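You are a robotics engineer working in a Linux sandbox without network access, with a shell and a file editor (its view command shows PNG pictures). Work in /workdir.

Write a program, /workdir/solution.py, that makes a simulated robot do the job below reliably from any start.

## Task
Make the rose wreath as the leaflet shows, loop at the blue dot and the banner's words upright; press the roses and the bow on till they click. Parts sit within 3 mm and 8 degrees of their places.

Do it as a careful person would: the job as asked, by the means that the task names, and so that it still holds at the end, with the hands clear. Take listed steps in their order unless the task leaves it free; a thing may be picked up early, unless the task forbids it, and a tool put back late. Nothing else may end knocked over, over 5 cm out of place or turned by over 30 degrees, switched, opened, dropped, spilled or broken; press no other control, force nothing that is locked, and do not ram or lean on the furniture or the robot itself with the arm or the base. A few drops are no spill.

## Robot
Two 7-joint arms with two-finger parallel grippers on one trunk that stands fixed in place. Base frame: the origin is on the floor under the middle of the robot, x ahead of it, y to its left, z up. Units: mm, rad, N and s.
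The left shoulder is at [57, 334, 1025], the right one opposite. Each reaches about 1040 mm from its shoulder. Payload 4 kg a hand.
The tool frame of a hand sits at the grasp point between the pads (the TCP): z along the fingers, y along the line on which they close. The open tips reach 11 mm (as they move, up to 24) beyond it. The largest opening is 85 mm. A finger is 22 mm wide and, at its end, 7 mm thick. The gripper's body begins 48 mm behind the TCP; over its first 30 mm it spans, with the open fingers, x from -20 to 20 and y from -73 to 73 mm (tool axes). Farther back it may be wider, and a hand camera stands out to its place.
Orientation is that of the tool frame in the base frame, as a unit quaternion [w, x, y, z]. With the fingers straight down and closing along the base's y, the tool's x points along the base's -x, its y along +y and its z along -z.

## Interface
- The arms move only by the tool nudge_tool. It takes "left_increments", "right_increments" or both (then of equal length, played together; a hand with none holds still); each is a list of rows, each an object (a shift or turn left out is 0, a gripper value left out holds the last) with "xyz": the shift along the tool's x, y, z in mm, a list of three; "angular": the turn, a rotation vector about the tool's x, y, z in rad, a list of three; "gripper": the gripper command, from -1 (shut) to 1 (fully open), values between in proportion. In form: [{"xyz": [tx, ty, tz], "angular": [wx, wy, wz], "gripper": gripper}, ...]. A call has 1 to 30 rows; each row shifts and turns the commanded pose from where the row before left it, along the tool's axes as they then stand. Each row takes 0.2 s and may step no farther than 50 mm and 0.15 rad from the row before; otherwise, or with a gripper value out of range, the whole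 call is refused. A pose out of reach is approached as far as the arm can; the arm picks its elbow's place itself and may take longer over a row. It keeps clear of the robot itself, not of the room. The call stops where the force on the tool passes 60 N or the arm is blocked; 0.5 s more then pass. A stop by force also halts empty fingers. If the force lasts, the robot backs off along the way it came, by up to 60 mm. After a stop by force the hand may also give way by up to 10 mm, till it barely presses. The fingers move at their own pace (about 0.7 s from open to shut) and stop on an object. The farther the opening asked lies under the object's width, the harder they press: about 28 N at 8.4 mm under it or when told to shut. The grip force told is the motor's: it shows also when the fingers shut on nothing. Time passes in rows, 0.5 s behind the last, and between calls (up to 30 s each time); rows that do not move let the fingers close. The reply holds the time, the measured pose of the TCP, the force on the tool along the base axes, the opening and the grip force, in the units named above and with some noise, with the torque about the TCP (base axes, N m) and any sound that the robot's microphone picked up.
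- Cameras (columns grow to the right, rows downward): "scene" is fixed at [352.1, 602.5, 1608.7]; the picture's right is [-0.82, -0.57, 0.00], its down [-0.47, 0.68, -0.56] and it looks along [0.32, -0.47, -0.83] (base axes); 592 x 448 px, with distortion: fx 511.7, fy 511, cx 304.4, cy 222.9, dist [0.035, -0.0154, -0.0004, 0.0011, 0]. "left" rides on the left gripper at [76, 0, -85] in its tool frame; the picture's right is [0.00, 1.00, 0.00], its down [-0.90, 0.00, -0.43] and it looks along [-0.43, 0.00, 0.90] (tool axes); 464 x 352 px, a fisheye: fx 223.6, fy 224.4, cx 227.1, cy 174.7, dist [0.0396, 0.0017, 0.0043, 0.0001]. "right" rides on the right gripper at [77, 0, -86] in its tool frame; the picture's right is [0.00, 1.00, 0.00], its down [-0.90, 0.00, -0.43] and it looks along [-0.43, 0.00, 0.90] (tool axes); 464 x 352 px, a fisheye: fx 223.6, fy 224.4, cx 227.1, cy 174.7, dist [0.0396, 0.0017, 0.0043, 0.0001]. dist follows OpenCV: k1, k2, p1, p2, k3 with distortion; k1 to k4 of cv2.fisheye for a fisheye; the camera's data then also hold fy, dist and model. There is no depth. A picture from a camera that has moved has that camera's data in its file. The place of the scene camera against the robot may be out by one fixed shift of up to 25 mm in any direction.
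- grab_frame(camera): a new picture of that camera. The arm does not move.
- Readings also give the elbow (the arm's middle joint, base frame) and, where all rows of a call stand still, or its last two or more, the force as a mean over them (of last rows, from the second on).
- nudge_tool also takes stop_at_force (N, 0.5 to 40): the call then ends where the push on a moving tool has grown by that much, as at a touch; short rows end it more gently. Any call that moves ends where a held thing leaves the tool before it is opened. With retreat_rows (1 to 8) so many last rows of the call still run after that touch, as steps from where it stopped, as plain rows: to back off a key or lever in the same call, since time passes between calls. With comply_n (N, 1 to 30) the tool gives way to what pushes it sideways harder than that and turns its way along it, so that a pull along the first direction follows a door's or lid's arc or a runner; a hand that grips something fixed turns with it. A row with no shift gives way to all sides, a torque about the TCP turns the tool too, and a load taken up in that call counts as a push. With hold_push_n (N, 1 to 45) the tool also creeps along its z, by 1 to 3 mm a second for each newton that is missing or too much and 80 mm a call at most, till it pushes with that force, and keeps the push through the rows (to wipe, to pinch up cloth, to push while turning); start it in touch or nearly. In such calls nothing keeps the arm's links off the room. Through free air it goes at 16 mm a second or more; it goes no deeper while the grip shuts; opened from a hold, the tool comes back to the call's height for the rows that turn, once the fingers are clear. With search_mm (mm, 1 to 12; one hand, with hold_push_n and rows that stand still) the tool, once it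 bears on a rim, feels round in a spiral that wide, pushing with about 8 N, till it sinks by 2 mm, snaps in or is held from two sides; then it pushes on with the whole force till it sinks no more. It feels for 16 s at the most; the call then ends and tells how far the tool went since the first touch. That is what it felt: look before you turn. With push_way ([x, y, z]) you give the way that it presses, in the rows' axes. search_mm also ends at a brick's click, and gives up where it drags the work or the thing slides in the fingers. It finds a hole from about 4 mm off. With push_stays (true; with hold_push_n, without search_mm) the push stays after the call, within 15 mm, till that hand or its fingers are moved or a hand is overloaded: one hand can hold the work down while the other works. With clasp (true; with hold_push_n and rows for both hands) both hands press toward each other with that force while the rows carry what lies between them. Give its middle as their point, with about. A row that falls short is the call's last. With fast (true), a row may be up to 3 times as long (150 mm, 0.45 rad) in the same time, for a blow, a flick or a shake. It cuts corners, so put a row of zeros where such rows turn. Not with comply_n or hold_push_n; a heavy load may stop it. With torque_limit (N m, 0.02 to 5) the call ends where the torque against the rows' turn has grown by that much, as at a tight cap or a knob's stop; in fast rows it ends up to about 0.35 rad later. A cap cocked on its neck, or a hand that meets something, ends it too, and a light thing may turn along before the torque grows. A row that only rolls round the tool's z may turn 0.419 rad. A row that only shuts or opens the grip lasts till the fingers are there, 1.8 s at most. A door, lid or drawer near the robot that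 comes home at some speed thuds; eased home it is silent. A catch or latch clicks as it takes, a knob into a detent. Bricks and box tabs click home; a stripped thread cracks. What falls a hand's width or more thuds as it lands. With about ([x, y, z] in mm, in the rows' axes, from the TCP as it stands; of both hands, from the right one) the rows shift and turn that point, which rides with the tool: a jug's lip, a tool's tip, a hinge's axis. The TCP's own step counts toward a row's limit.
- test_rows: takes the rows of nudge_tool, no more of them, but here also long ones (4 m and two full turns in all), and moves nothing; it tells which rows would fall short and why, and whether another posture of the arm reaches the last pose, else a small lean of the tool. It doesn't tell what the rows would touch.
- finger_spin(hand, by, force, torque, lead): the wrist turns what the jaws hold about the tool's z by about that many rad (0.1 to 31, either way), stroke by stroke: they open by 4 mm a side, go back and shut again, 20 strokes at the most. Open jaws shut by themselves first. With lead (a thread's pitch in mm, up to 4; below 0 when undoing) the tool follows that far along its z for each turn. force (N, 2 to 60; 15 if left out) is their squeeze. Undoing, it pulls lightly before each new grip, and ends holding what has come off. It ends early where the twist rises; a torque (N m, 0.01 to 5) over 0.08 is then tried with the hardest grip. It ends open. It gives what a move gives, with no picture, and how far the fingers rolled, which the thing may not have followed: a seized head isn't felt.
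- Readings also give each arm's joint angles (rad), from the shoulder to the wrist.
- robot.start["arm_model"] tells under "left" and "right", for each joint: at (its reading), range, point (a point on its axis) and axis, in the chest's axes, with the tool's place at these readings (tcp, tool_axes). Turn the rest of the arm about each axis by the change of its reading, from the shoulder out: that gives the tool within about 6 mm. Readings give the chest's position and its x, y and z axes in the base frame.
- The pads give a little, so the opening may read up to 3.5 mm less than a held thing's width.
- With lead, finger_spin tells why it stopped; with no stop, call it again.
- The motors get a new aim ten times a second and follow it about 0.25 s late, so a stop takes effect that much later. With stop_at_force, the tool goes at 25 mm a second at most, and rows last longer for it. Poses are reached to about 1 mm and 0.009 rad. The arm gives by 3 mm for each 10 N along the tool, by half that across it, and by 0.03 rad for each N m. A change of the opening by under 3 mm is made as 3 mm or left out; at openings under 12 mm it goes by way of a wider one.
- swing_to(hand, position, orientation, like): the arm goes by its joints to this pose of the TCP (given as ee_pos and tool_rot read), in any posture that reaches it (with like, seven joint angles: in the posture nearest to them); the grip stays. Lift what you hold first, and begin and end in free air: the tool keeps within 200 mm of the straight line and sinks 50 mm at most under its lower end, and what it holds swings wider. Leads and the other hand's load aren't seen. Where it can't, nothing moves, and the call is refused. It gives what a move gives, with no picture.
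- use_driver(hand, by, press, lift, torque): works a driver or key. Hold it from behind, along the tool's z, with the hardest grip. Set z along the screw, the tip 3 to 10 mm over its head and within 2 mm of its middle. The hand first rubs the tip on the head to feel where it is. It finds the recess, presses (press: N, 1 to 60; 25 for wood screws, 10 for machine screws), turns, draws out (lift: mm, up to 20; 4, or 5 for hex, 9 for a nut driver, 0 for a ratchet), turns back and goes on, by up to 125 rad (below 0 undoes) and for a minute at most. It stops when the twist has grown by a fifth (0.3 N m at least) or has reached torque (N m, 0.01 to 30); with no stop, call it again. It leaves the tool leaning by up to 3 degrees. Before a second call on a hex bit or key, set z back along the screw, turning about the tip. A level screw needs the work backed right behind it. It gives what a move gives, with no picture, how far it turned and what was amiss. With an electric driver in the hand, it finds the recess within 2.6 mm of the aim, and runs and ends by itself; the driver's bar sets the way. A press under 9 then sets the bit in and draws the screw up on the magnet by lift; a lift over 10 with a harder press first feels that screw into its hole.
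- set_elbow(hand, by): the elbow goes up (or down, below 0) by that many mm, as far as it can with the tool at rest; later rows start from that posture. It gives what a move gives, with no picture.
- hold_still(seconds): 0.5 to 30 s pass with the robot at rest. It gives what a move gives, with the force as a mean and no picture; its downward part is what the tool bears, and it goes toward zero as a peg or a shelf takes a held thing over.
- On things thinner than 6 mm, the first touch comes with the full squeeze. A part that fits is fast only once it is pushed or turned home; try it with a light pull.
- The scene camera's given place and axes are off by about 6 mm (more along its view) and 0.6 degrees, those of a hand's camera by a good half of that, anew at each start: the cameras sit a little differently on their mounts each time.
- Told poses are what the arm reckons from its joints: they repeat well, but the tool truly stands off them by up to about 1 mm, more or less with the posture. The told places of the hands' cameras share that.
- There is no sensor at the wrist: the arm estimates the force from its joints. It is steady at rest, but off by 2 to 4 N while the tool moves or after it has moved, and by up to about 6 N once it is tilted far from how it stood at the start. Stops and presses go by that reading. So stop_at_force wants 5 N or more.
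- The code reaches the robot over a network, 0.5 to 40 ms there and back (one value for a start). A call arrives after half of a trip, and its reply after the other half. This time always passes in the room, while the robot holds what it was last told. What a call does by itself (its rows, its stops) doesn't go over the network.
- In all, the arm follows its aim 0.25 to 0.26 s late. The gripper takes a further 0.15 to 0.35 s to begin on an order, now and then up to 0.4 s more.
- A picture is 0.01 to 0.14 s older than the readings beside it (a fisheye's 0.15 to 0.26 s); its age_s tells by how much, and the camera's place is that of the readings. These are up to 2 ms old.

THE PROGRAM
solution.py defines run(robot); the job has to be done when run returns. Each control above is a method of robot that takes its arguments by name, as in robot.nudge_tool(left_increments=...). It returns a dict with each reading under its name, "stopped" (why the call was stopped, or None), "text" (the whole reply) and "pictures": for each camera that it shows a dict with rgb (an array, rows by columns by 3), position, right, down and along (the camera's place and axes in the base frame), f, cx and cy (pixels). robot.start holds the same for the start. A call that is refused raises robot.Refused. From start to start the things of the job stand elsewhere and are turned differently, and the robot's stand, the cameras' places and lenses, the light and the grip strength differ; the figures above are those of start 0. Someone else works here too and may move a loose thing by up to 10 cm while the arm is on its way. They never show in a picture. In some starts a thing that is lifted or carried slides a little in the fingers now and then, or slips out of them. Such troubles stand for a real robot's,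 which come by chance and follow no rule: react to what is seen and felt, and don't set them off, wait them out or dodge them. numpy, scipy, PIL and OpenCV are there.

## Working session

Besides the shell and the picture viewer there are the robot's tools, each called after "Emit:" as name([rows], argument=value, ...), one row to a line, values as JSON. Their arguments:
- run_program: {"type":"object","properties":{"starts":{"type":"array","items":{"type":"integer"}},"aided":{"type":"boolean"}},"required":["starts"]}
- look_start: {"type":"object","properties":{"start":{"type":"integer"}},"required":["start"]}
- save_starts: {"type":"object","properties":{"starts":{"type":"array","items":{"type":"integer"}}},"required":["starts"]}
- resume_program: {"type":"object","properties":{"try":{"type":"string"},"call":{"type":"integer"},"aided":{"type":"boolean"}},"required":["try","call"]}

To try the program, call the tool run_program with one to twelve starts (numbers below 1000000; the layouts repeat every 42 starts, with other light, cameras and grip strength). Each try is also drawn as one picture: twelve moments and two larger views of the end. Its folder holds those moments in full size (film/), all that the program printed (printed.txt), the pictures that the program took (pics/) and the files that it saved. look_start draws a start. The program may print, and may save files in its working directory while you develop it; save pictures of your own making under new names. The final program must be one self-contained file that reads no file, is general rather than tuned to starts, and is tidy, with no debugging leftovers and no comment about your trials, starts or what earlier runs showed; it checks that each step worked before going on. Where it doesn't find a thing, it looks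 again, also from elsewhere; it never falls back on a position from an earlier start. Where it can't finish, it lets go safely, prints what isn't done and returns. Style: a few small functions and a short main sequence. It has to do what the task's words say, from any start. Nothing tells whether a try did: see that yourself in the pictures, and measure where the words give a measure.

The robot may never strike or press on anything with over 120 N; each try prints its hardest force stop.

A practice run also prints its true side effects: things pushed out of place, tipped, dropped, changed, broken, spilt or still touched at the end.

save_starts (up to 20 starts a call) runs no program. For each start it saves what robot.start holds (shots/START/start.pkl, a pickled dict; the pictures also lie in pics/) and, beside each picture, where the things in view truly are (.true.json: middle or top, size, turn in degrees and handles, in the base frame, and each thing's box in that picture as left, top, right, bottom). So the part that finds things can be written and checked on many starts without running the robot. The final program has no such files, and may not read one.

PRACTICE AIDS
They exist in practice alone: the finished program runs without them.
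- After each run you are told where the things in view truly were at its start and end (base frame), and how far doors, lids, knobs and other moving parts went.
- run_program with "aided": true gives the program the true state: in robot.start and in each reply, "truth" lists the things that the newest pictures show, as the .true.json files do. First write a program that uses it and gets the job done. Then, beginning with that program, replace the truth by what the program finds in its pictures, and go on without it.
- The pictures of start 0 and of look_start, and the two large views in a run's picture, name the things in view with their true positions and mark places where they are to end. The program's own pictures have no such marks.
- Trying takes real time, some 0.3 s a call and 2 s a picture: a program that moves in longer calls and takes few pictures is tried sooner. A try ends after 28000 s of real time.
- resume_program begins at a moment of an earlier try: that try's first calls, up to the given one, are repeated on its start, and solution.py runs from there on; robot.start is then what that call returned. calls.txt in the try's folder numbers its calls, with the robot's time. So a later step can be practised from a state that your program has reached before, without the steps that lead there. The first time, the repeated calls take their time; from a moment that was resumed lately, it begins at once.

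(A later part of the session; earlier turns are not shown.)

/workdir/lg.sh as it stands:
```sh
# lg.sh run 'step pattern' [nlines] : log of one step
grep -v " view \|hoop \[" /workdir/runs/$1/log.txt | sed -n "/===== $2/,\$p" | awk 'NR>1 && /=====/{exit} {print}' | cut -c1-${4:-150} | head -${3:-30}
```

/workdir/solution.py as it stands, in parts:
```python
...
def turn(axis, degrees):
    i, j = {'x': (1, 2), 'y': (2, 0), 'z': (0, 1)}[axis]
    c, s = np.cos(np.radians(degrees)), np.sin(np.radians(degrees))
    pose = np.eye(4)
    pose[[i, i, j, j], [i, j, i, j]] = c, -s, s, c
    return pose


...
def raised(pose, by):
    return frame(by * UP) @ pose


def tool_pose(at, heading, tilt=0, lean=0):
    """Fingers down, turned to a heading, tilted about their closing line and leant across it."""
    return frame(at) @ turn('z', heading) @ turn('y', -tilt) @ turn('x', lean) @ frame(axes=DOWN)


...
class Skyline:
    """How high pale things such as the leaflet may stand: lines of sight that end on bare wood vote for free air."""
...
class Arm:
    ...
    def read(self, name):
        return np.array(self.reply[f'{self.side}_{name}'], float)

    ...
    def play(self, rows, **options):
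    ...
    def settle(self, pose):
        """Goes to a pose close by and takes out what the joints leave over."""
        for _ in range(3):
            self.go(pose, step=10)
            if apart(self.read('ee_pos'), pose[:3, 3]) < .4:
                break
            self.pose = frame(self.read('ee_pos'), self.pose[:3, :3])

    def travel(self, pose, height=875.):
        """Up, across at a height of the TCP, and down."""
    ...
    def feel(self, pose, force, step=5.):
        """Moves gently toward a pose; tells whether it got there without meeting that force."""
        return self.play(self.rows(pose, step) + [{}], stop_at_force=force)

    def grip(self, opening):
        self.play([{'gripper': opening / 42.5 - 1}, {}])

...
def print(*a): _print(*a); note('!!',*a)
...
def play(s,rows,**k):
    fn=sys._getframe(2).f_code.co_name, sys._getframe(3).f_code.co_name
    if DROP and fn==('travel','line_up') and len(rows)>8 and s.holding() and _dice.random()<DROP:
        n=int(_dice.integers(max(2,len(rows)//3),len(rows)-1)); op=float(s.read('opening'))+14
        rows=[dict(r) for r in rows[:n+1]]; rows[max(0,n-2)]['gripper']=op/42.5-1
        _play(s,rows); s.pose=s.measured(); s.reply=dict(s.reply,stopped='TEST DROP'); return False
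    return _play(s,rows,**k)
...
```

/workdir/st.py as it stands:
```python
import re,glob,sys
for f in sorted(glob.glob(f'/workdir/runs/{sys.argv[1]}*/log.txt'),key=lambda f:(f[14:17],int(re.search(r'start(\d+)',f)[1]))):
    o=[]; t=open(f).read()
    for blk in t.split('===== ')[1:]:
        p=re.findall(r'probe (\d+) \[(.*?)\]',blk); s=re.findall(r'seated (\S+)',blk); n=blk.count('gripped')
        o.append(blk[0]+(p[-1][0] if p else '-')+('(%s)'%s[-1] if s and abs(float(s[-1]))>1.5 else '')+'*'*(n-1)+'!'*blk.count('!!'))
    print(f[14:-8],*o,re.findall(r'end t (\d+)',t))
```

Emit:
run_program(starts=[155,69,57,111])

```text
start 155: the program ran to its end; ended at 892 s after 658 calls; force stops 0; side effects: none; picture: runs/030_start155/film.png
truly, at the start (base frame, mm): wreath hoop middle [636.0, -77.0, 765.0], turned -94.0 degrees; greeting banner middle [732.0, 209.0, 769.0], turned -88.0 degrees; hanging loop middle [641.0, 117.0, 769.0], turned -178.0 degrees; leaf pair middle [520.0, 295.0, 768.0], turned -88.0 degrees; leaf pair middle [522.0, 203.0, 768.0], turned -88.0 degrees; leaf pair middle [525.0, 111.0, 768.0], turned -88.0 degrees; leaf pair middle [578.0, 297.0, 768.0], turned -88.0 degrees; leaf pair middle [580.0, 205.0, 768.0], turned -88.0 degrees; leaf pair middle [583.0, 113.0, 768.0], turned -88.0 degrees; leaf pair middle [636.0, 298.0, 768.0], turned -88.0 degrees; leaf pair middle [638.0, 206.0, 768.0], turned -88.0 degrees; wreath rose middle [627.0, -364.0, 774.0], turned 125.0 degrees; wreath rose middle [487.0, -298.0, 768.0], turned 47.0 degrees; wreath rose middle [725.0, -416.0, 774.0], turned 103.0 degrees; wreath rose middle [578.0, -459.0, 774.0], turned 11.0 degrees; wreath rose middle [675.0, -491.0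, 774.0], turned -79.0 degrees
truly, at the end (base frame, mm): wreath hoop middle [604.0, -76.0, 765.0], turned -94.0 degrees; greeting banner middle [620.0, -77.0, 761.0], turned -95.0 degrees; hanging loop middle [715.0, -84.0, 765.0], turned -94.0 degrees; leaf pair middle [514.0, -101.0, 767.0], turned -144.0 degrees; leaf pair middle [552.0, -152.0, 767.0], turned -104.0 degrees; leaf pair middle [519.0, -38.0, 767.0], turned 176.0 degrees; leaf pair middle [613.0, -168.0, 767.0], turned -64.0 degrees; leaf pair middle [670.0, -140.0, 767.0], turned -24.0 degrees; leaf pair middle [564.0, 8.0, 767.0], turned -44.0 degrees; leaf pair middle [680.0, -22.0, 767.0], turned -124.0 degrees; leaf pair middle [627.0, 14.0, 767.0], turned -84.0 degrees; wreath rose middle [679.0, -21.0, 789.0], turned 157.0 degrees; wreath rose middle [514.0, -101.0, 789.0], turned 62.0 degrees; wreath rose middle [563.0, 8.0, 789.0], turned 147.0 degrees; wreath rose middle [519.0, -38.0, 789.0], turned -16.0 degrees; wreath rose middle [627.0, 14.0, 789.0], turned -32.0 degrees
Peg 0: the right arm did not get to [ 623. -301.  884.].

start 69: the program ran to its end; ended at 1008 s after 717 calls; force stops 0; side effects: none; picture: runs/030_start69/film.png
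truly, at the start (base frame, mm): wreath hoop middle [693.0, -92.0, 765.0], turned -90.0 degrees; greeting banner middle [723.0, 196.0, 769.0], turned -91.0 degrees; hanging loop middle [627.0, 110.0, 769.0], turned 179.0 degrees; leaf pair middle [515.0, 293.0, 768.0], turned -91.0 degrees; leaf pair middle [513.0, 201.0, 768.0], turned -91.0 degrees; leaf pair middle [511.0, 109.0, 768.0], turned -91.0 degrees; leaf pair middle [573.0, 292.0, 768.0], turned -91.0 degrees; leaf pair middle [571.0, 200.0, 768.0], turned -91.0 degrees; leaf pair middle [569.0, 108.0, 768.0], turned -91.0 degrees; leaf pair middle [631.0, 291.0, 768.0], turned -91.0 degrees; leaf pair middle [629.0, 199.0, 768.0], turned -91.0 degrees; wreath rose middle [642.0, -415.0, 774.0], turned 22.0 degrees; wreath rose middle [510.0, -278.0, 774.0], turned 118.0 degrees; wreath rose middle [705.0, -343.0, 774.0], turned -92.0 degrees; wreath rose middle [468.0, -502.0, 765.0], turned 153.0 degrees; wreath rose middle [665.0, -489.0, 774.0], turned 165.0 degrees
truly, at the end (base frame, mm): wreath hoop middle [596.0, -91.0, 765.0], turned -89.0 degrees; greeting banner middle [612.0, -91.0, 761.0], turned -89.0 degrees; hanging loop middle [708.0, -90.0, 765.0], turned -89.0 degrees; leaf pair middle [551.0, -173.0, 767.0], turned -99.0 degrees; leaf pair middle [614.0, -183.0, 767.0], turned -60.0 degrees; leaf pair middle [549.0, -11.0, 767.0], turned -39.0 degrees; leaf pair middle [666.0, -31.0, 767.0], turned -118.0 degrees; leaf pair middle [668.0, -150.0, 767.0], turned -19.0 degrees; leaf pair middle [509.0, -125.0, 767.0], turned -139.0 degrees; leaf pair middle [508.0, -61.0, 767.0], turned -179.0 degrees; leaf pair middle [611.0, 0.0, 767.0], turned -79.0 degrees; wreath rose middle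 [667.0, -31.0, 789.0], turned 49.0 degrees; wreath rose middle [509.0, -124.0, 789.0], turned 141.0 degrees; wreath rose middle [549.0, -11.0, 789.0], turned -63.0 degrees; wreath rose middle [614.0, -183.0, 789.0], turned -100.0 degrees; wreath rose middle [611.0, 0.0, 789.0], turned -114.0 degrees

start 57: the program ran to its end; ended at 974 s after 701 calls; force stops 0; side effects: wreath rose broken; wreath rose broken; picture: runs/030_start57/film.png
truly, at the start (base frame, mm): wreath hoop middle [732.0, -32.0, 765.0], turned -89.0 degrees; greeting banner middle [785.0, 255.0, 769.0], turned -90.0 degrees; hanging loop middle [691.0, 166.0, 769.0], turned 180.0 degrees; leaf pair middle [575.0, 347.0, 768.0], turned -90.0 degrees; leaf pair middle [575.0, 255.0, 768.0], turned -90.0 degrees; leaf pair middle [575.0, 163.0, 768.0], turned -90.0 degrees; leaf pair middle [633.0, 347.0, 768.0], turned -90.0 degrees; leaf pair middle [633.0, 255.0, 768.0], turned -90.0 degrees; leaf pair middle [633.0, 163.0, 768.0], turned -90.0 degrees; leaf pair middle [691.0, 347.0, 768.0], turned -90.0 degrees; leaf pair middle [691.0, 255.0, 768.0], turned -90.0 degrees; wreath rose middle [751.0, -353.0, 774.0], turned 178.0 degrees; wreath rose middle [559.0, -283.0, 774.0], turned 129.0 degrees; wreath rose middle [850.0, -372.0, 774.0], turned -123.0 degrees; wreath rose middle [589.0, -483.0, 768.0], turned -114.0 degrees; wreath rose middle [698.0, -430.0, 774.0], turned -94.0 degrees
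truly, at the end (base frame, mm): wreath hoop middle [621.0, -28.0, 765.0], turned -89.0 degrees; greeting banner middle [637.0, -27.0, 761.0], turned -89.0 degrees; hanging loop middle [732.0, -25.0, 765.0], turned -88.0 degrees; leaf pair middle [532.0, 1.0, 767.0], turned -178.0 degrees; leaf pair middle [534.0, -61.0, 767.0], turned -138.0 degrees; leaf pair middle [693.0, -86.0, 767.0], turned -18.0 degrees; leaf pair middle [573.0, 51.0, 767.0], turned -38.0 degrees; leaf pair middle [634.0, 64.0, 767.0], turned -78.0 degrees; leaf pair middle [691.0, 34.0, 767.0], turned -119.0 degrees; leaf pair middle [639.0, -119.0, 767.0], turned -58.0 degrees; leaf pair middle [576.0, -109.0, 767.0], turned -99.0 degrees; wreath rose middle [690.0, 33.0, 789.0], turned -165.0 degrees; wreath rose middle [534.0, -62.0, 789.0], turned 156.0 degrees; wreath rose middle [693.0, -86.0, 789.0], turned -101.0 degrees; wreath rose middle [639.0, -119.0, 789.0], turned -64.0 degrees; wreath rose middle [635.0, 64.0, 789.0], turned -55.0 degrees
Peg 1: the right arm was stopped: stopped in row 5 (right hand): the held thing left the tool; the commanded pose is now the measured one.

start 111: the program ran to its end; ended at 1003 s after 701 calls; force stops 0; side effects: wreath bow broken; picture: runs/030_start111/film.png
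truly, at the start (base frame, mm): wreath hoop middle [693.0, -92.0, 765.0], turned -90.0 degrees; greeting banner middle [723.0, 196.0, 769.0], turned -91.0 degrees; hanging loop middle [627.0, 110.0, 769.0], turned 179.0 degrees; leaf pair middle [515.0, 293.0, 768.0], turned -91.0 degrees; leaf pair middle [513.0, 201.0, 768.0], turned -91.0 degrees; leaf pair middle [511.0, 109.0, 768.0], turned -91.0 degrees; leaf pair middle [573.0, 292.0, 768.0], turned -91.0 degrees; leaf pair middle [571.0, 200.0, 768.0], turned -91.0 degrees; leaf pair middle [569.0, 108.0, 768.0], turned -91.0 degrees; leaf pair middle [631.0, 291.0, 768.0], turned -91.0 degrees; leaf pair middle [629.0, 199.0, 768.0], turned -91.0 degrees; wreath rose middle [642.0, -415.0, 774.0], turned 22.0 degrees; wreath rose middle [510.0, -278.0, 774.0], turned 118.0 degrees; wreath rose middle [705.0, -343.0, 774.0], turned -92.0 degrees; wreath rose middle [468.0, -502.0, 765.0], turned 153.0 degrees; wreath rose middle [665.0, -489.0, 774.0], turned 165.0 degrees
truly, at the end (base frame, mm): wreath hoop middle [594.0, -94.0, 765.0], turned -89.0 degrees; greeting banner middle [610.0, -93.0, 761.0], turned -89.0 degrees; hanging loop middle [706.0, -92.0, 765.0], turned -89.0 degrees; leaf pair middle [508.0, -127.0, 767.0], turned -139.0 degrees; leaf pair middle [613.0, -185.0, 767.0], turned -56.0 degrees; leaf pair middle [667.0, -153.0, 767.0], turned -23.0 degrees; leaf pair middle [549.0, -175.0, 767.0], turned -99.0 degrees; leaf pair middle [506.0, -64.0, 767.0], turned -179.0 degrees; leaf pair middle [664.0, -33.0, 767.0], turned -118.0 degrees; leaf pair middle [608.0, -2.0, 767.0], turned -83.0 degrees; leaf pair middle [547.0, -14.0, 767.0], turned -39.0 degrees; wreath rose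 middle [664.0, -33.0, 789.0], turned 51.0 degrees; wreath rose middle [507.0, -127.0, 789.0], turned 142.0 degrees; wreath rose middle [667.0, -153.0, 789.0], turned -70.0 degrees; wreath rose middle [612.0, -185.0, 789.0], turned -115.0 degrees; wreath rose middle [609.0, -2.0, 789.0], turned -158.0 degrees
Peg 0: the fingers met something beside the bow.
```

```bash
cd /workdir && python st.py 030; for r in 57 111 69 155; do echo $r; grep "pinch\|gripped\|crack\|=====" runs/030_start$r/log.txt | sed -n '/white rose 1/,$p' | awk '/=====/{printf "\n%s %s: ",$3,$4} /pinch/{printf "%s/%s/%s ",$3,$4,$5} /gripped/{printf "G%s/%s ",$3,$4} /crack/{printf "CRACK(%s) ",$1}'; echo; done
```

```text
030_start57 b0 l0 l0 l0 l0 l0 l0 l0 l0 l4 w0*! w0 p0 p0 y0 y0 r0 r0 b14* ['973']
030_start69 b0 l1 l0 l0 l0 l0 l0 l0 l0 l0 w0 w6 p0 p0 y0 y0 r0 r0** b5* ['1008']
030_start111 b4 l0 l0 l0 l0 l0 l0 l0 l0 l0 w0 w0 p0 p0 y0 y0 r0 r0** b0*! ['1003']
030_start155 b0 l1 l0 l0 l0 l0 l0 l0 l0 l0 w0 w0 p0 p5 y4 y0 r0 r0 b0*! ['892']
57

white rose: 49/49.20/0.00 45.90/46.00/0.20 42.80/43.20/0.00 G41.60/8.80 CRACK(c325) 49/48.80/0.20 45.90/46.00/0.00 42.80/43.20/0.40 G42.30/9.90 
white rose: 49/49.20/0.00 45.90/46.50/0.10 42.80/43.20/0.00 G42.10/8.60 
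pink rose: 49/49.70/0.00 45.90/46.50/0.10 42.80/43.70/0.00 G42.10/7.80 
pink rose: 49/49.20/0.00 45.90/46.50/0.10 42.80/43.20/0.10 CRACK(c443) 39.70/39.10/0.10 36.60/38.00/5.40 G38.00/11.50 
yellow rose: 49/48.80/0.00 45.90/46.00/0.20 42.80/42.80/0.10 39.70/42.10/7.40 G41.60/8.70 
yellow rose: 49/49.70/0.10 45.90/45.50/0.10 42.80/43.70/1.80 G42.80/9.40 
red rose: 49/49.20/0.00 45.90/46.50/0.00 42.80/43.70/0.00 G42.80/11.00 
red rose: 49/48.80/0.10 45.90/45.50/0.00 42.80/42.80/0.00 39.70/41.60/5.50 G41.20/13.30 
bow 0: 25.50/26.00/0.10 22.40/22.80/0.10 19.30/20.50/5.50 G20.50/14.00 25.50/25.50/0.10 22.40/22.30/0.10 19.30/19.60/0.20 G17.70/8.00 
111

white rose: 49/49.30/0.10 45.90/46.50/0.00 42.80/43.10/0.00 G42.50/8.50 
white rose: 49/49.60/0.10 45.90/45.60/0.00 42.80/43.10/0.90 40.44/42.80/4.90 G42.50/10.10 
pink rose: 49/48.70/0.00 45.90/45.90/0.00 42.80/43.70/0.90 40.44/42.80/7.10 G42.80/11.50 
pink rose: 49/48.70/0.30 45.90/45.90/0.20 42.80/43.70/1.20 40.51/43.10/6.20 G42.80/7.90 
yellow rose: 49/48.70/0.00 45.90/45.90/0.10 42.80/42.80/0.00 39.70/41.90/7.40 G41.90/7.80 
yellow rose: 49/49.30/0.10 45.90/46.50/0.00 42.80/43.10/0.10 G41.90/8.90 
red rose: 49/49.30/0.00 45.90/45.90/0.10 42.80/43.70/0.60 G42.80/10.00 
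red rose: 49/49.30/0.00 45.90/45.90/0.10 42.80/43.10/0.10 39.70/41.90/5.80 G41.90/11.60 49/48.70/0.10 45.90/45.60/0.00 42.80/42.80/0.00 39.70/42.50/6.10 G41.90/11.10 49/48.70/0.20 45.90/45.60/0.00 42.80/43.10/0.10 G42.80/10.40 
bow 0: 25.50/25.70/0.10 22.40/22.90/0.70 19.30/18.90/2.00 17.19/17.70/2.30 CRACK(c654) 15.14/15.20/1.20 12.86/14.30/7.30 G14.30/8.40 25.50/26.00/0.10 22.40/22.90/0.10 19.30/18.90/0.00 16.20/16.10/0.40 13.10/15.20/7.10 G14.90/10.90 
69

white rose: 49/49.30/0.10 45.90/46.10/0.00 42.80/43.20/0.10 39.70/42.30/7.30 G42.30/10.50 
white rose: 49/49.30/0.10 45.90/46.40/0.20 42.80/43.20/0.00 39.70/42.00/6.60 G42.00/8.00 
pink rose: 49/49.30/0.00 45.90/46.40/0.10 42.80/43.50/0.60 G42.90/8.60 
pink rose: 49/48.70/0.10 45.90/45.50/0.00 42.80/42.90/0.10 39.70/42.00/5.40 G41.50/9.40 
yellow rose: 49/49.30/0.10 45.90/46.40/0.10 42.80/43.50/0.10 G42.90/8.90 
yellow rose: 49/49.30/0.00 45.90/46.40/0.10 42.80/43.20/0.10 39.70/42.00/6.90 38.68/42.00/7.30 G42.00/13.10 
red rose: 49/49.30/0.00 45.90/46.40/0.00 42.80/43.50/0.30 G42.90/8.50 
red rose: 49/48.70/0.00 45.90/45.50/0.00 42.80/42.90/0.10 39.70/42.00/5.00 G42.00/9.70 49/48.70/0.00 45.90/45.50/0.10 42.80/42.90/0.10 39.70/42.00/5.70 G42.00/9.40 49/48.70/0.00 45.90/45.50/0.10 42.80/43.20/1.10 40.49/43.20/4.60 G42.90/9.90 
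bow 0: 25.50/25.50/1.30 23.23/23.20/0.20 20.13/21.20/3.60 18.38/18.80/3.10 16.51/18.30/5.50 15.18/15.90/2.40 G15.90/9.20 25.50/25.20/0.10 22.40/22.30/0.10 19.30/19.10/0.10 16.20/17.10/2.60 14.22/16.50/6.70 G17.70/14.60 
155

white rose: 49/49.10/0.00 45.90/46.40/0.00 42.80/43.30/0.10 39.70/42.00/6.00 G41.60/8.30 
white rose: 49/49.10/0.20 45.90/46.40/0.00 42.80/43.70/0.40 G42.80/9.00 
pink rose: 49/48.70/0.10 45.90/46.00/0.10 42.80/42.80/0.00 39.70/42.40/6.00 G42.00/9.80 
pink rose: 49/48.70/0.00 45.90/45.60/0.10 42.80/42.80/0.10 39.70/42.00/7.40 G42.00/7.90 
yellow rose: 49/49.10/0.20 45.90/46.40/0.00 42.80/43.70/0.40 G42.80/7.90 
yellow rose: 49/48.70/0.10 45.90/46.00/0.10 42.80/43.70/1.50 40.58/42.80/4.90 G42.80/9.60 
red rose: 49/48.70/0.10 45.90/45.60/0.00 42.80/43.30/0.80 40.42/42.80/6.20 G42.40/9.90 
red rose: 49/49.10/0.10 45.90/46.40/0.20 42.80/43.30/0.10 39.70/42.80/5.80 G42.40/10.10 
bow 0: 25.50/26.00/0.60 22.40/22.10/0.70 19.30/19.50/3.60 17.54/19.10/4.10 G19.10/10.00 25.50/26.00/0.10 22.40/22.10/0.00 19.30/19.10/0.10 16.20/16.00/0.70 G16.00/8.80 
```

```bash
cd /workdir && sh lg.sh 030_start57 'white rose 1' 16 190; sh lg.sh 030_start57 'pink rose 5' 14 190; sh lg.sh 030_start111 'bow' 30 190; grep -c crack runs/0[12]*/log.txt | grep -v ":0"; grep -h "gripped" runs/030_start{57,111,69,155}/log.txt | awk '$3<17 && $4>30{print $4}' | uniq | awk 'NR%6==0' | tr '\n' ' '
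```

```text
c302 ===== white rose 1 t 417.90
c315 first <750.6 -353.1 755.1|-0.0 0.7 0.2> 0.03
c315 plan white rose <750.6 -353.1 755.1|-0.0 0.7 0.2> 0.03 True 0.57 [-45.0 -7.1 -7.1]
c317 plan white rose <751.0 -352.7 756.0|0.5 0.0 0.0> 0.03 True 0.57 [-44.5 -7.0 -7.1]
c320 pinch 49 49.20 0.00
c321 pinch 45.90 46.00 0.20
c322 pinch 42.80 43.20 0.00
c324 gripped 41.60 8.80
c325    event stopped in row 5 (right hand): the held thing left the tool; the commanded pose is now the measured one crack 
c325 !! Peg 1: the right arm was stopped: stopped in row 5 (right hand): the held thing left the tool; the commanded pose is now the measured one.
c331 check <0.5 -3.5 1.5|-3.7 1.0 1.3> 0.84
c331 peg [-0.5 0.5 0.0] 0.56 [-5.3 1.4 9.4]
c334 first <751.3 -354.3 749.9|1.4 1.0 -0.3> 0.05
c340 tries (0.073, 6) (0.073, 8) (0.073, 9) (0.074, 8) (0.074, 9) (0.103, 13) (0.691, 167)
c340 plan white rose <753.0 -350.5 753.8|143.9 1.0 -8.6> 0.07 True 0.63 [-126.1 8.1 -5.9]
c342 plan white rose <751.0 -353.3 755.9|144.6 0.0 -0.1> 0.09 True 0.56 [-125.4 8.2 -5.8]
c430 ===== pink rose 5 t 596.70
c433 first <559.5 -282.7 755.0|22.5 0.1 0.2> 0.02
c433 plan pink rose <559.5 -282.7 755.0|22.5 0.1 0.2> 0.02 True 0.01 [-37.5 0.0 0.0]
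c435 plan pink rose <559.3 -283.0 756.0|23.2 0.0 0.0> 0.03 True 0.00 [-36.8 0.0 0.0]
c440 pinch 49 49.20 0.00
c441 pinch 45.90 46.50 0.10
c442 pinch 42.80 43.20 0.10
c443    event None crack 
c443 pinch 39.70 39.10 0.10
c444 pinch 36.60 38.00 5.40
c447 gripped 38.00 11.50
c450 drift 0.00 0.57
c450 peg [-1.5 -0.2 0.0] 0.58 [-0.5 0.2 9.4]
c455 probe 0 [0.0 0.0 0.0] 0.30 [-0.7 0.4 -1.3] 15.20
c619 ===== bow 0 t 861.50
c622 first <747.2 -523.3 757.0|-165.5 -0.5 0.3> 0.04
c622 plan bow <747.2 -523.3 757.0|-165.5 -0.5 0.3> 0.04 False 12.91 [-165.5 -19.4 -5.0]
c624 plan bow <746.7 -523.5 756.0|-165.5 -0.0 -0.0> 0.06 False 12.74 [-165.5 -19.4 -5.0]
c628    event stopped in row 6 (right hand): the force on the tool changed by as much as was asked; the commanded pose now lies on the row's line, as far along as the tool got None 
c628 !! Peg 0: the fingers met something beside the bow.
c634 check <0.8 3.8 1.5|-2.0 -0.3 -0.0> 0.94
c634 peg [0.8 0.0 0.0] 0.54 [1.4 0.5 9.4]
c637 first <748.0 -527.2 758.6|-165.8 -0.2 0.4> 0.04
c643 tries (0.045, 0) (0.046, 0) (0.046, 1) (0.047, 1) (0.993, 145)
c643 plan bow <747.8 -527.1 757.5|-165.6 0.1 0.0> 0.04 False 29.33 [-165.6 -19.4 -5.0]
c645 plan bow <747.7 -527.3 756.1|-165.5 0.0 -0.0> 0.07 False 29.11 [-164.6 -20.6 -0.4]
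c648 pinch 25.50 25.70 0.10
c649 pinch 22.40 22.90 0.70
c650 pinch 19.30 18.90 2.00
c652 pinch 17.19 17.70 2.30
c654    event stopped in row 2 (right hand): the held thing left the tool; the commanded pose is now the measured one crack 
c654 pinch 15.14 15.20 1.20
c656 pinch 12.86 14.30 7.30
c658 gripped 14.30 8.40
c659 set down <571.8 -442.2 756.1|-90.0 -1.0 0.0> [-88.9 -5.8 -20.0]
c666 first <579.5 -439.4 755.7|-88.1 -1.4 4.6> 0.06
c673 tries (0.083, 4) (0.083, 6) (0.084, 4) (0.084, 5) (0.084, 6) (0.085, 5) (0.085, 6) (0.093, 1)
c673 plan bow <579.5 -438.7 757.5|-87.8 0.1 4.7> 0.08 True 0.59 [-87.8 0.0 0.0]
c675 plan bow <578.3 -438.9 756.0|-87.7 -0.0 0.1> 0.09 True 0.00 [-87.7 0.0 0.0]
c678 pinch 25.50 26.00 0.10
c679 pinch 22.40 22.90 0.10
c680 pinch 19.30 18.90 0.00
c681 pinch 16.20 16.10 0.40
c682 pinch 13.10 15.20 7.10
runs/029_start57/log.txt:1
44.40 43.50 38.40 38.60 
```

```bash
cd /workdir && grep "plan\|=====" runs/030_start57/log.txt | sed -n '/white rose 1/,$p' | grep plan | awk 'NR%2==0' | cut -c1-120; cat p/*.py > solution.py && cat >> solution.py <<'E'

def note(*a): pass
def run(robot):
    arm=Arm(robot,'right',Skyline()); rng=np.random.default_rng(0); log=open('log.txt','w')
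    p=arm.pose
    for k in range(60):
        seq=[(46,42.8,39.5),(49,45.9,42.8,39.7),(47.5,44.3,41.1),(48.5,45.3,42.1,38.9)][k%4]
        out=[]
        for o in seq:
            arm.grip(o); out.append('%.1f/%.1f%s'%(arm.read('opening'),arm.read('grasp_force'),arm.reply.get('heard') or ''))
        arm.play([{}]*8); out.append('%.1f%s'%(arm.read('grasp_force'),arm.reply.get('heard') or ''))
        log.write(' '.join([str(k),str(seq[-1])]+out[-3:])+'\n'); log.flush()
        if 'crack' in ''.join(out): print('crack',k); break
        arm.grip(58)
        if k%4==3: arm.settle(p@turn('z',(k//4+1)*5))
E

```

```text
c317 plan white rose <751.0 -352.7 756.0|0.5 0.0 0.0> 0.03 True 0.57 [-44.5 -7.0 -7.1]
c342 plan white rose <751.0 -353.3 755.9|144.6 0.0 -0.1> 0.09 True 0.56 [-125.4 8.2 -5.8]
c376 plan white rose <782.1 -259.3 756.0|45.7 -0.0 0.0> 0.03 True 0.56 [-29.3 -4.9 -8.7]
c404 plan pink rose <698.6 -430.1 756.0|16.2 -0.0 -0.0> 0.04 True 0.15 [-43.8 -3.5 -3.6]
c435 plan pink rose <559.3 -283.0 756.0|23.2 0.0 0.0> 0.03 True 0.00 [-36.8 0.0 0.0]
c470 plan yellow rose <594.1 -390.5 756.0|29.1 -0.0 0.0> 0.03 True 0.00 [-45.9 0.0 0.0]
c500 plan yellow rose <849.5 -372.0 756.0|58.7 -0.0 0.0> 0.09 True 2.36 [-31.3 -10.4 -17.1]
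c529 plan red rose <693.3 -279.4 756.0|-3.5 -0.0 -0.0> 0.04 True 0.00 [-33.5 0.0 0.0]
c559 plan red rose <589.0 -482.0 750.0|66.7 0.0 0.0> 0.03 True 0.00 [-68.3 0.0 0.0]
c591 plan bow <763.0 -456.8 756.0|-0.7 -0.0 -0.0> 0.05 False 3.91 [-182.1 -5.6 -29.9]
c615 plan bow <639.9 -283.9 756.0|-60.1 -0.0 -0.0> 0.06 True 1.38 [-60.3 6.8 -1.8]
```

Emit:
resume_program(try="030_start57", call=439)

```text
start 57: the program ran to its end; ended at 699 s after 65 calls; force stops 0; side effects: wreath rose broken; wreath rose broken; picture: runs/031_start57/film.png
truly, at the start (base frame, mm): wreath hoop middle [732.0, -32.0, 765.0], turned -89.0 degrees; greeting banner middle [785.0, 255.0, 769.0], turned -90.0 degrees; hanging loop middle [691.0, 166.0, 769.0], turned 180.0 degrees; leaf pair middle [575.0, 347.0, 768.0], turned -90.0 degrees; leaf pair middle [575.0, 255.0, 768.0], turned -90.0 degrees; leaf pair middle [575.0, 163.0, 768.0], turned -90.0 degrees; leaf pair middle [633.0, 347.0, 768.0], turned -90.0 degrees; leaf pair middle [633.0, 255.0, 768.0], turned -90.0 degrees; leaf pair middle [633.0, 163.0, 768.0], turned -90.0 degrees; leaf pair middle [691.0, 347.0, 768.0], turned -90.0 degrees; leaf pair middle [691.0, 255.0, 768.0], turned -90.0 degrees; wreath rose middle [751.0, -353.0, 774.0], turned 178.0 degrees; wreath rose middle [559.0, -283.0, 774.0], turned 129.0 degrees; wreath rose middle [850.0, -372.0, 774.0], turned -123.0 degrees; wreath rose middle [589.0, -483.0, 768.0], turned -114.0 degrees; wreath rose middle [698.0, -430.0, 774.0], turned -94.0 degrees
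truly, at the end (base frame, mm): wreath hoop middle [620.0, -27.0, 765.0], turned -89.0 degrees; greeting banner middle [636.0, -26.0, 761.0], turned -89.0 degrees; hanging loop middle [732.0, -24.0, 765.0], turned -88.0 degrees; leaf pair middle [532.0, 3.0, 767.0], turned -178.0 degrees; leaf pair middle [534.0, -60.0, 767.0], turned -138.0 degrees; leaf pair middle [693.0, -85.0, 767.0], turned -18.0 degrees; leaf pair middle [573.0, 52.0, 767.0], turned -38.0 degrees; leaf pair middle [634.0, 64.0, 767.0], turned -78.0 degrees; leaf pair middle [690.0, 34.0, 767.0], turned -119.0 degrees; leaf pair middle [639.0, -118.0, 767.0], turned -58.0 degrees; leaf pair middle [575.0, -109.0, 767.0], turned -99.0 degrees; wreath rose middle [690.0, 34.0, 789.0], turned -165.0 degrees; wreath rose middle [559.0, -284.0, 774.0], turned 127.0 degrees; wreath rose middle [850.0, -372.0, 774.0], turned -123.0 degrees; wreath rose middle [589.0, -483.0, 768.0], turned -114.0 degrees; wreath rose middle [635.0, 65.0, 789.0], turned -56.0 degrees
crack 10
```

```bash
cd /workdir && cat runs/031_start57/log.txt | paste - - - - | cut -c1-200
```

```text
0 39.5 43.2/0.1 41.6/6.7 6.8	1 39.7 42.8/0.1 41.6/5.0 5.3	2 41.1 43.9/0.0 42.1/2.4 2.5	3 38.9 42.3/0.0 41.2/9.9 10.7
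4 39.5 43.2/0.1 42.3/7.8 7.3	5 39.7 43.2/0.0 42.1/8.9 9.4	6 41.1 43.9/0.1 42.3/3.2 3.1	7 38.9 42.8/1.9 42.1/12.8 12.7
8 39.5 43.2/1.2 42.8/10.4 10.4	9 39.7 43.2/0.0 42.3/9.7 9.7	10 41.1 44.4/0.0 42.1/25.4 0.1crack	
```

```bash
cd /workdir && cat p/*.py > solution.py && cat >> solution.py <<'E'

def note(*a): pass
def run(robot):
    arm=Arm(robot,'right',Skyline()); rng=np.random.default_rng(0); log=open('log.txt','w')
    arm.grip(0); arm.grip(50); arm.grip(30); arm.grip(50)
    for k in range(330):
        o=rng.uniform(32,39.5); pre=o+[3.1,3.3,4,6,10,16][k%6]; pre=max(pre,39.5)
        if k%6<3: arm.grip(pre+4)
        arm.grip(pre); a=arm.read('opening'),arm.read('grasp_force'); t=arm.reply['time']
        arm.grip(o); b=arm.read('opening'),arm.read('grasp_force'),arm.reply['time']-t
        arm.play([{}]*6); c=arm.read('opening'),arm.read('grasp_force')
        log.write(' '.join('%.2f'%x for x in (pre,o,*a,*b,*c))+'\n'); log.flush()
E

```

```text
(no output)
```

Emit:
resume_program(try="030_start57", call=439)

```text
start 57: the program ran to its end; ended at 2227 s after 1159 calls; force stops 0; side effects: wreath rose broken; wreath rose broken; picture: runs/032_start57/film.png
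truly, at the start (base frame, mm): wreath hoop middle [732.0, -32.0, 765.0], turned -89.0 degrees; greeting banner middle [785.0, 255.0, 769.0], turned -90.0 degrees; hanging loop middle [691.0, 166.0, 769.0], turned 180.0 degrees; leaf pair middle [575.0, 347.0, 768.0], turned -90.0 degrees; leaf pair middle [575.0, 255.0, 768.0], turned -90.0 degrees; leaf pair middle [575.0, 163.0, 768.0], turned -90.0 degrees; leaf pair middle [633.0, 347.0, 768.0], turned -90.0 degrees; leaf pair middle [633.0, 255.0, 768.0], turned -90.0 degrees; leaf pair middle [633.0, 163.0, 768.0], turned -90.0 degrees; leaf pair middle [691.0, 347.0, 768.0], turned -90.0 degrees; leaf pair middle [691.0, 255.0, 768.0], turned -90.0 degrees; wreath rose middle [751.0, -353.0, 774.0], turned 178.0 degrees; wreath rose middle [559.0, -283.0, 774.0], turned 129.0 degrees; wreath rose middle [850.0, -372.0, 774.0], turned -123.0 degrees; wreath rose middle [589.0, -483.0, 768.0], turned -114.0 degrees; wreath rose middle [698.0, -430.0, 774.0], turned -94.0 degrees
truly, at the end (base frame, mm): wreath hoop middle [620.0, -27.0, 765.0], turned -89.0 degrees; greeting banner middle [636.0, -26.0, 761.0], turned -89.0 degrees; hanging loop middle [732.0, -24.0, 765.0], turned -88.0 degrees; leaf pair middle [532.0, 3.0, 767.0], turned -178.0 degrees; leaf pair middle [534.0, -60.0, 767.0], turned -138.0 degrees; leaf pair middle [693.0, -85.0, 767.0], turned -18.0 degrees; leaf pair middle [573.0, 52.0, 767.0], turned -38.0 degrees; leaf pair middle [634.0, 64.0, 767.0], turned -78.0 degrees; leaf pair middle [690.0, 34.0, 767.0], turned -119.0 degrees; leaf pair middle [639.0, -118.0, 767.0], turned -58.0 degrees; leaf pair middle [575.0, -109.0, 767.0], turned -99.0 degrees; wreath rose middle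 [690.0, 34.0, 789.0], turned -165.0 degrees; wreath rose middle [543.0, -273.0, 765.0], turned 140.0 degrees; wreath rose middle [850.0, -372.0, 774.0], turned -123.0 degrees; wreath rose middle [589.0, -483.0, 768.0], turned -114.0 degrees; wreath rose middle [635.0, 65.0, 789.0], turned -56.0 degrees
```

```bash
cd /workdir && python - <<'E'
import numpy as np,cv2
D=np.loadtxt('runs/032_start57/log.txt')
print(len(D)); print(D[:3])
im=np.full((400,1300,3),255,np.uint8)
for k,d in enumerate(D):
    cv2.circle(im,(int(20+(d[1]-32)*55),int(380-d[5]*8)),3,(0,0,255) if k%6<3 else (255,0,0),-1)
    cv2.circle(im,(int(450+(d[1]-32)*55),int(380-d[8]*8)),3,(0,0,255) if k%6<3 else (255,0,0),-1)
    cv2.circle(im,(int(900+k),int(380-(d[4]-28)*25)),2,(0,0,0),-1)
for f in (0,10,20,30,40): cv2.line(im,(0,380-8*f),(880,380-8*f),(200,200,200))
cv2.imwrite('v/a.png',im)
E
```

```text
330
[[39.88 36.78 40.    0.1  37.3   0.1   0.9  37.3   0.  ]
 [39.5  34.02 39.1   0.   34.    0.1   1.1  34.    0.  ]
 [39.5  32.31 39.1   0.1  32.    0.    1.1  32.    0.  ]]
```

View /workdir/v/a.png

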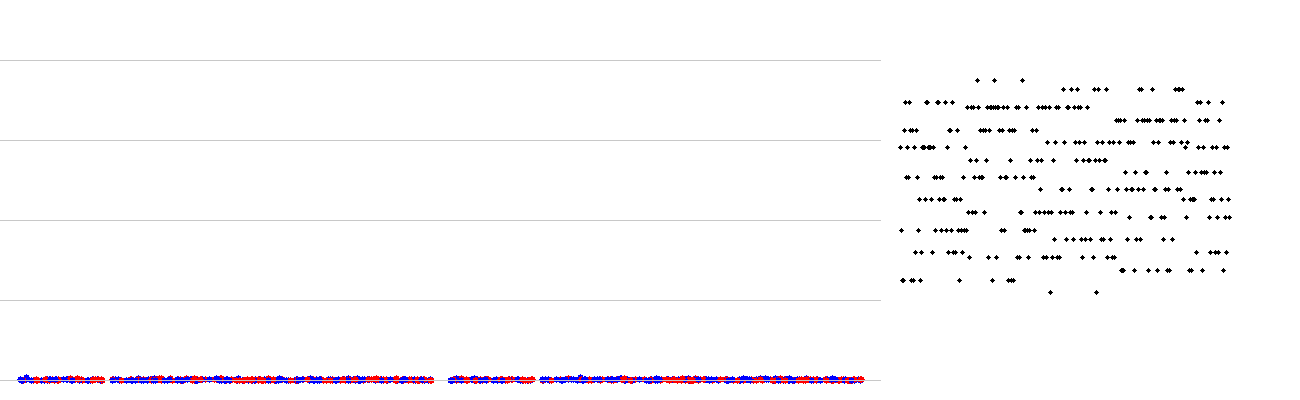

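```bash
cd /workdir && cat p/*.py > solution.py && cat >> solution.py <<'E'

def note(*a): pass
def run(robot):
    arm=Arm(robot,'right',Skyline()); rng=np.random.default_rng(0); log=open('log.txt','w'); w=42.3; miss=0
    for k in range(260):
        o=w-rng.uniform(0,4); pre=max(o+[3.1,3.3,4,6,10,16][k%6],w+.7)
        if k%6<3: arm.grip(pre+4)
        arm.grip(pre); a=arm.read('opening'),arm.read('grasp_force'); t=arm.reply['time']
        arm.grip(o); b=arm.read('opening'),arm.read('grasp_force'),arm.reply['time']-t; h=str(arm.reply.get('heard'))
        arm.play([{}]*6); c=arm.read('opening'),arm.read('grasp_force'); h+=str(arm.reply.get('heard'))
        log.write(' '.join('%.2f'%x for x in (pre,o,*a,*b,*c,w,'crack' in h))+'\n'); log.flush()
        if 'crack' in h: w=38.3
        miss=(miss+1)*(c[1]<1)
        if miss>12: break
E

```

```text
(no output)
```

Emit:
resume_program(try="030_start57", call=439)

```text
start 57: the program ran to its end; ended at 803 s after 141 calls; force stops 0; side effects: wreath rose broken; wreath rose broken; picture: runs/033_start57/film.png
truly, at the start (base frame, mm): wreath hoop middle [732.0, -32.0, 765.0], turned -89.0 degrees; greeting banner middle [785.0, 255.0, 769.0], turned -90.0 degrees; hanging loop middle [691.0, 166.0, 769.0], turned 180.0 degrees; leaf pair middle [575.0, 347.0, 768.0], turned -90.0 degrees; leaf pair middle [575.0, 255.0, 768.0], turned -90.0 degrees; leaf pair middle [575.0, 163.0, 768.0], turned -90.0 degrees; leaf pair middle [633.0, 347.0, 768.0], turned -90.0 degrees; leaf pair middle [633.0, 255.0, 768.0], turned -90.0 degrees; leaf pair middle [633.0, 163.0, 768.0], turned -90.0 degrees; leaf pair middle [691.0, 347.0, 768.0], turned -90.0 degrees; leaf pair middle [691.0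, 255.0, 768.0], turned -90.0 degrees; wreath rose middle [751.0, -353.0, 774.0], turned 178.0 degrees; wreath rose middle [559.0, -283.0, 774.0], turned 129.0 degrees; wreath rose middle [850.0, -372.0, 774.0], turned -123.0 degrees; wreath rose middle [589.0, -483.0, 768.0], turned -114.0 degrees; wreath rose middle [698.0, -430.0, 774.0], turned -94.0 degrees
truly, at the end (base frame, mm): wreath hoop middle [620.0, -27.0, 765.0], turned -89.0 degrees; greeting banner middle [636.0, -26.0, 761.0], turned -89.0 degrees; hanging loop middle [732.0, -24.0, 765.0], turned -88.0 degrees; leaf pair middle [532.0, 3.0, 767.0], turned -178.0 degrees; leaf pair middle [534.0, -60.0, 767.0], turned -138.0 degrees; leaf pair middle [693.0, -85.0, 767.0], turned -18.0 degrees; leaf pair middle [573.0, 52.0, 767.0], turned -38.0 degrees; leaf pair middle [634.0, 64.0, 767.0], turned -78.0 degrees; leaf pair middle [690.0, 34.0, 767.0], turned -119.0 degrees; leaf pair middle [639.0, -118.0, 767.0], turned -58.0 degrees; leaf pair middle [575.0, -109.0, 767.0], turned -99.0 degrees; wreath rose middle [690.0, 34.0, 789.0], turned -165.0 degrees; wreath rose middle [558.0, -284.0, 774.0], turned 128.0 degrees; wreath rose middle [850.0, -372.0, 774.0], turned -123.0 degrees; wreath rose middle [589.0, -483.0, 768.0], turned -114.0 degrees; wreath rose middle [635.0, 65.0, 789.0], turned -56.0 degrees
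```

```bash
cd /workdir && python - <<'E'
import numpy as np,cv2
np.set_printoptions(suppress=True,linewidth=200)
D=np.loadtxt('runs/033_start57/log.txt')
print(len(D),np.nonzero(D[:,10])[0]); u=D[:,4]-D[:,1]
bad=(np.maximum(D[:,5],D[:,8])>3.3*u+5)|(D[:,10]>0)
for k in np.nonzero(bad)[0]: print(k,D[k])
im=np.full((300,1300,3),255,np.uint8)
for k,d in enumerate(D):
    c=(0,0,255) if k%6<3 else (255,0,0)
    cv2.circle(im,(int(20+(d[9]-d[1])*100),int(280-d[5]*8)),3,c,-1)
    cv2.circle(im,(int(450+(d[9]-d[1])*100),int(280-d[8]*8)),3,c,-1)
    cv2.circle(im,(int(900+k),int(280-(d[4]-34)*25)),2,(0,0,0),-1)
for f in (0,10,20,30): cv2.line(im,(0,280-8*f),(880,280-8*f),(200,200,200))
cv2.imwrite('v/a.png',im)
E
```

```text
40 [0]
0 [43.   39.75 43.2   0.1  41.2  16.3   0.9  39.6   0.1  42.3   1.  ]
1 [40.52 37.22 40.5   0.2  38.4   9.9   0.9  36.3   0.1  38.3   0.  ]
```

View /workdir/v/a.png

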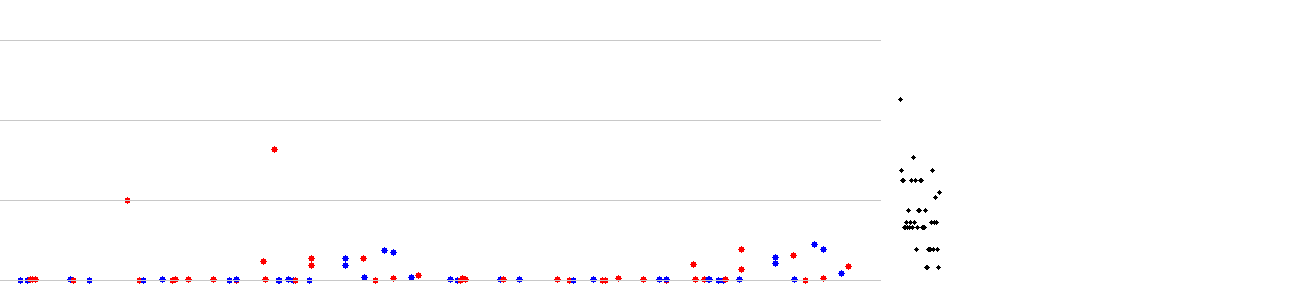

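```bash
cd /workdir && awk '$1>=319 && $1<=326 || $1>=439 && $1<=447 || $1>=378 && $1<=384' runs/030_start57/calls.txt | awk '{printf "%s:%s ",$1,$2}'; echo; tail -n 66 runs/031_start57/calls.txt | awk '{printf "%.1f ",$2-p; p=$2}'; echo; head -12 runs/033_start57/log.txt; for r in 155 69 111; do awk '{print $1, $2-p; p=$2}' runs/030_start$r/calls.txt > /tmp/d; grep pinch runs/030_start$r/log.txt | awk 'NR==FNR{d["c"$1]=$2;next} $5>2{printf "%.1f(%s) ",d[$1],$5}' /tmp/d -; echo; done
```

```text
319:441.5 320:442.6 321:443.5 322:444.4 323:445.4 324:445.4 325:446.7 326:448.1 378:528.8 379:530.1 380:531.5 381:532.5 382:533.9 383:533.9 384:535.9 439:608.4 440:609.7 441:611.2 442:612.1 443:614.0 444:614.9 445:615.8 446:617.1 447:617.2 
608.4 1.3 1.5 0.9 2.1 1.3 1.4 0.9 1.4 1.4 2.2 1.3 1.3 0.9 0.9 2.2 1.3 1.3 1.0 0.9 0.9 2.1 1.3 1.2 1.1 1.1 1.3 1.0 0.9 2.1 1.3 1.4 1.4 1.4 1.4 2.2 1.3 1.3 0.9 1.5 2.1 1.3 1.3 1.4 1.0 1.6 2.1 1.5 1.2 1.1 1.1 1.3 1.0 1.8 2.1 1.3 1.8 1.4 1.4 1.6 2.1 1.5 1.4 1.4 0.9 0.9 
43.00 39.75 43.20 0.10 41.20 16.30 0.90 39.60 0.10 42.30 1.00
40.52 37.22 40.50 0.20 38.40 9.90 0.90 36.30 0.10 38.30 0.00
42.14 38.14 42.10 0.00 38.00 0.10 1.00 38.00 0.10 38.30 0.00
44.23 38.23 43.90 0.00 38.00 0.00 1.30 38.00 0.00 38.30 0.00
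45.05 35.05 45.30 0.10 36.10 2.70 1.30 36.10 2.80 38.30 0.00
50.65 34.65 50.80 0.00 36.10 3.70 1.40 36.10 4.50 38.30 0.00
39.00 35.87 39.60 0.20 36.30 2.30 1.00 36.30 2.00 38.30 0.00
39.00 35.38 38.90 0.00 36.10 2.70 1.50 36.10 3.80 38.30 0.00
40.13 36.13 40.70 0.00 36.80 0.00 1.40 36.80 0.00 38.30 0.00
40.56 34.56 40.70 0.20 36.10 3.50 1.10 36.10 3.80 38.30 0.00
45.04 35.04 45.50 0.10 36.30 1.80 1.30 36.30 2.10 38.30 0.00
54.29 38.29 54.70 0.10 38.00 0.00 1.30 38.00 0.10 38.30 0.00
0.9(6.00) 1.5(6.00) 0.9(7.40) 1.1(4.90) 1.5(6.20) 0.9(5.80) 1.4(3.60) 1.3(4.10) 
1.4(7.30) 0.9(6.60) 1.4(5.40) 1.4(6.90) 1.1(7.30) 0.9(5.00) 1.4(5.70) 1.1(4.60) 1.3(3.60) 1.3(3.10) 1.3(5.50) 1.3(2.40) 1.4(2.60) 1.3(6.70) 
1.2(4.90) 1.3(7.10) 2.2(6.20) 1.4(7.40) 1.4(5.80) 1.3(6.10) 1.3(2.30) 1.3(7.30) 0.8(7.10) 
```

```bash
cd /workdir && cat > exp_tail.py <<'E'

def note(*a): pass
def run(robot):
    arm=Arm(robot,'right',Skyline()); log=open('log.txt','w')
    roses=[(559.3,-283,756,23.2),(594.1,-390.5,756,29.1),(693.3,-279.4,756,-3.5),(589,-482,750,66.7-72)]
    for i,((x,y,z,h),seq) in enumerate(zip(roses,SEQ)):
        tool=tool_pose([x,y,z+12+22.7],h-60)
        arm.grip(58)
        if i: arm.travel(raised(tool,40),850); arm.settle(raised(tool,25)); arm.feel(tool,8)
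        out=[]
        for k in range(25):
            heard=''
            for o in seq:
                t=arm.reply['time']; arm.grip(o); heard+=str(arm.reply.get('heard'))
            s='%.1f/%.1f(%.1f)'%(arm.read('opening'),arm.read('grasp_force'),arm.reply['time']-t)
            arm.play([{}]*4); heard+=str(arm.reply.get('heard'))
            out.append(s+'%.1f'%arm.read('grasp_force')+'CRACK'*('crack' in heard))
            arm.grip(58)
            if 'crack' in heard: break
        log.write(str(seq)+' '+' '.join(out)+'\n'); log.flush()
E
(cat p/*.py; echo "SEQ=[(39.7,),(46,42.8,39.5),(47,39.7),(45.9,42.8,39.7)]"; cat exp_tail.py) > solution.py
```

```text
(no output)
```

Emit:
resume_program(try="030_start57", call=439)

```text
start 57: the program ran to its end; ended at 1054 s after 328 calls; force stops 0; side effects: wreath rose broken; wreath rose broken; picture: runs/034_start57/film.png
truly, at the start (base frame, mm): wreath hoop middle [732.0, -32.0, 765.0], turned -89.0 degrees; greeting banner middle [785.0, 255.0, 769.0], turned -90.0 degrees; hanging loop middle [691.0, 166.0, 769.0], turned 180.0 degrees; leaf pair middle [575.0, 347.0, 768.0], turned -90.0 degrees; leaf pair middle [575.0, 255.0, 768.0], turned -90.0 degrees; leaf pair middle [575.0, 163.0, 768.0], turned -90.0 degrees; leaf pair middle [633.0, 347.0, 768.0], turned -90.0 degrees; leaf pair middle [633.0, 255.0, 768.0], turned -90.0 degrees; leaf pair middle [633.0, 163.0, 768.0], turned -90.0 degrees; leaf pair middle [691.0, 347.0, 768.0], turned -90.0 degrees; leaf pair middle [691.0, 255.0, 768.0], turned -90.0 degrees; wreath rose middle [751.0, -353.0, 774.0], turned 178.0 degrees; wreath rose middle [559.0, -283.0, 774.0], turned 129.0 degrees; wreath rose middle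 [850.0, -372.0, 774.0], turned -123.0 degrees; wreath rose middle [589.0, -483.0, 768.0], turned -114.0 degrees; wreath rose middle [698.0, -430.0, 774.0], turned -94.0 degrees
truly, at the end (base frame, mm): wreath hoop middle [620.0, -27.0, 765.0], turned -89.0 degrees; greeting banner middle [636.0, -26.0, 761.0], turned -89.0 degrees; hanging loop middle [732.0, -24.0, 765.0], turned -88.0 degrees; leaf pair middle [532.0, 3.0, 767.0], turned -178.0 degrees; leaf pair middle [534.0, -60.0, 767.0], turned -138.0 degrees; leaf pair middle [693.0, -85.0, 767.0], turned -18.0 degrees; leaf pair middle [573.0, 52.0, 767.0], turned -38.0 degrees; leaf pair middle [634.0, 64.0, 767.0], turned -78.0 degrees; leaf pair middle [690.0, 34.0, 767.0], turned -119.0 degrees; leaf pair middle [639.0, -118.0, 767.0], turned -58.0 degrees; leaf pair middle [575.0, -109.0, 767.0], turned -99.0 degrees; wreath rose middle [690.0, 34.0, 789.0], turned -165.0 degrees; wreath rose middle [850.0, -372.0, 774.0], turned -123.0 degrees; wreath rose middle [589.0, -483.0, 768.0], turned -113.0 degrees; wreath rose middle [635.0, 65.0, 789.0], turned -56.0 degrees; wreath rose middle [575.0, -109.0, 789.0], turned 93.0 degrees
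```

```bash
cd /workdir && cat runs/034_start57/log.txt
```

```text
(39.7,) 41.2/4.1(2.2)3.9 41.2/4.2(1.3)4.7 41.2/4.5(1.4)3.9 41.2/4.5(1.3)4.6 41.2/4.5(1.3)4.5 41.2/4.3(1.4)4.4 41.2/4.5(1.3)5.3 41.2/5.0(1.3)5.0 41.2/4.0(1.3)4.2 41.2/4.6(1.4)4.7 41.2/4.5(1.3)4.2 41.2/4.4(1.5)4.4 41.2/4.6(1.3)4.0 41.2/4.5(1.4)4.9 41.2/4.4(1.5)4.5 41.2/4.5(1.3)4.3 41.2/4.4(1.4)4.7 41.2/4.5(1.6)4.0 41.2/4.1(1.3)4.7 41.2/4.7(1.3)4.6 41.2/3.6(1.8)4.5 41.2/3.9(1.5)4.5 41.2/4.6(1.3)4.8 41.2/4.1(1.3)4.4 41.2/4.7(1.6)4.2
(46, 42.8, 39.5) 42.3/10.3(1.8)10.2 42.3/10.9(1.9)11.0 42.3/10.3(1.9)10.5 42.3/12.3(1.3)11.8 42.3/10.2(2.0)9.4 42.3/10.3(1.4)10.6 42.3/10.8(0.9)11.6 42.3/10.1(1.9)10.2 42.3/9.5(1.4)9.7 42.3/11.9(1.4)11.9 42.3/9.9(1.9)9.8 42.1/12.0(1.5)11.5 42.3/9.3(1.8)9.6 42.1/10.0(1.9)9.6 42.1/10.1(1.0)10.8 42.1/9.6(2.0)9.8 42.1/10.3(1.4)10.6 42.1/10.3(2.0)9.6 42.1/9.7(1.4)10.1 42.1/9.8(1.7)9.9 42.1/10.7(1.4)10.8 42.1/6.9(1.9)7.9 42.1/10.1(0.9)11.1 42.1/10.2(0.9)10.6 42.1/10.1(1.4)10.3
(47, 39.7) 42.8/9.0(1.4)8.3 42.8/8.9(1.4)9.4 42.8/8.5(1.4)9.0 42.8/8.7(1.4)8.5 42.8/8.6(1.3)8.7 42.8/8.6(1.4)8.2 42.8/8.4(1.2)9.1 42.8/8.6(1.4)8.8 42.8/8.6(1.3)9.3 42.8/9.2(1.4)8.4 42.8/8.4(1.2)8.2 42.8/8.9(1.4)8.6 42.8/8.8(1.4)8.8 42.8/8.9(1.4)9.0 42.8/8.7(1.3)8.9 42.8/8.9(1.2)9.3 42.8/9.4(1.3)8.5 42.8/9.1(1.5)9.3 42.8/9.4(1.3)8.5 42.8/8.6(1.3)8.8 42.8/8.4(1.3)8.8 42.8/8.8(1.3)8.9 42.8/9.2(1.3)8.6 42.8/8.7(1.3)8.9 42.8/8.6(1.3)8.9
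(45.9, 42.8, 39.7) 42.1/8.8(1.4)9.8 47.1/1.4(2.2)0.0CRACK
```

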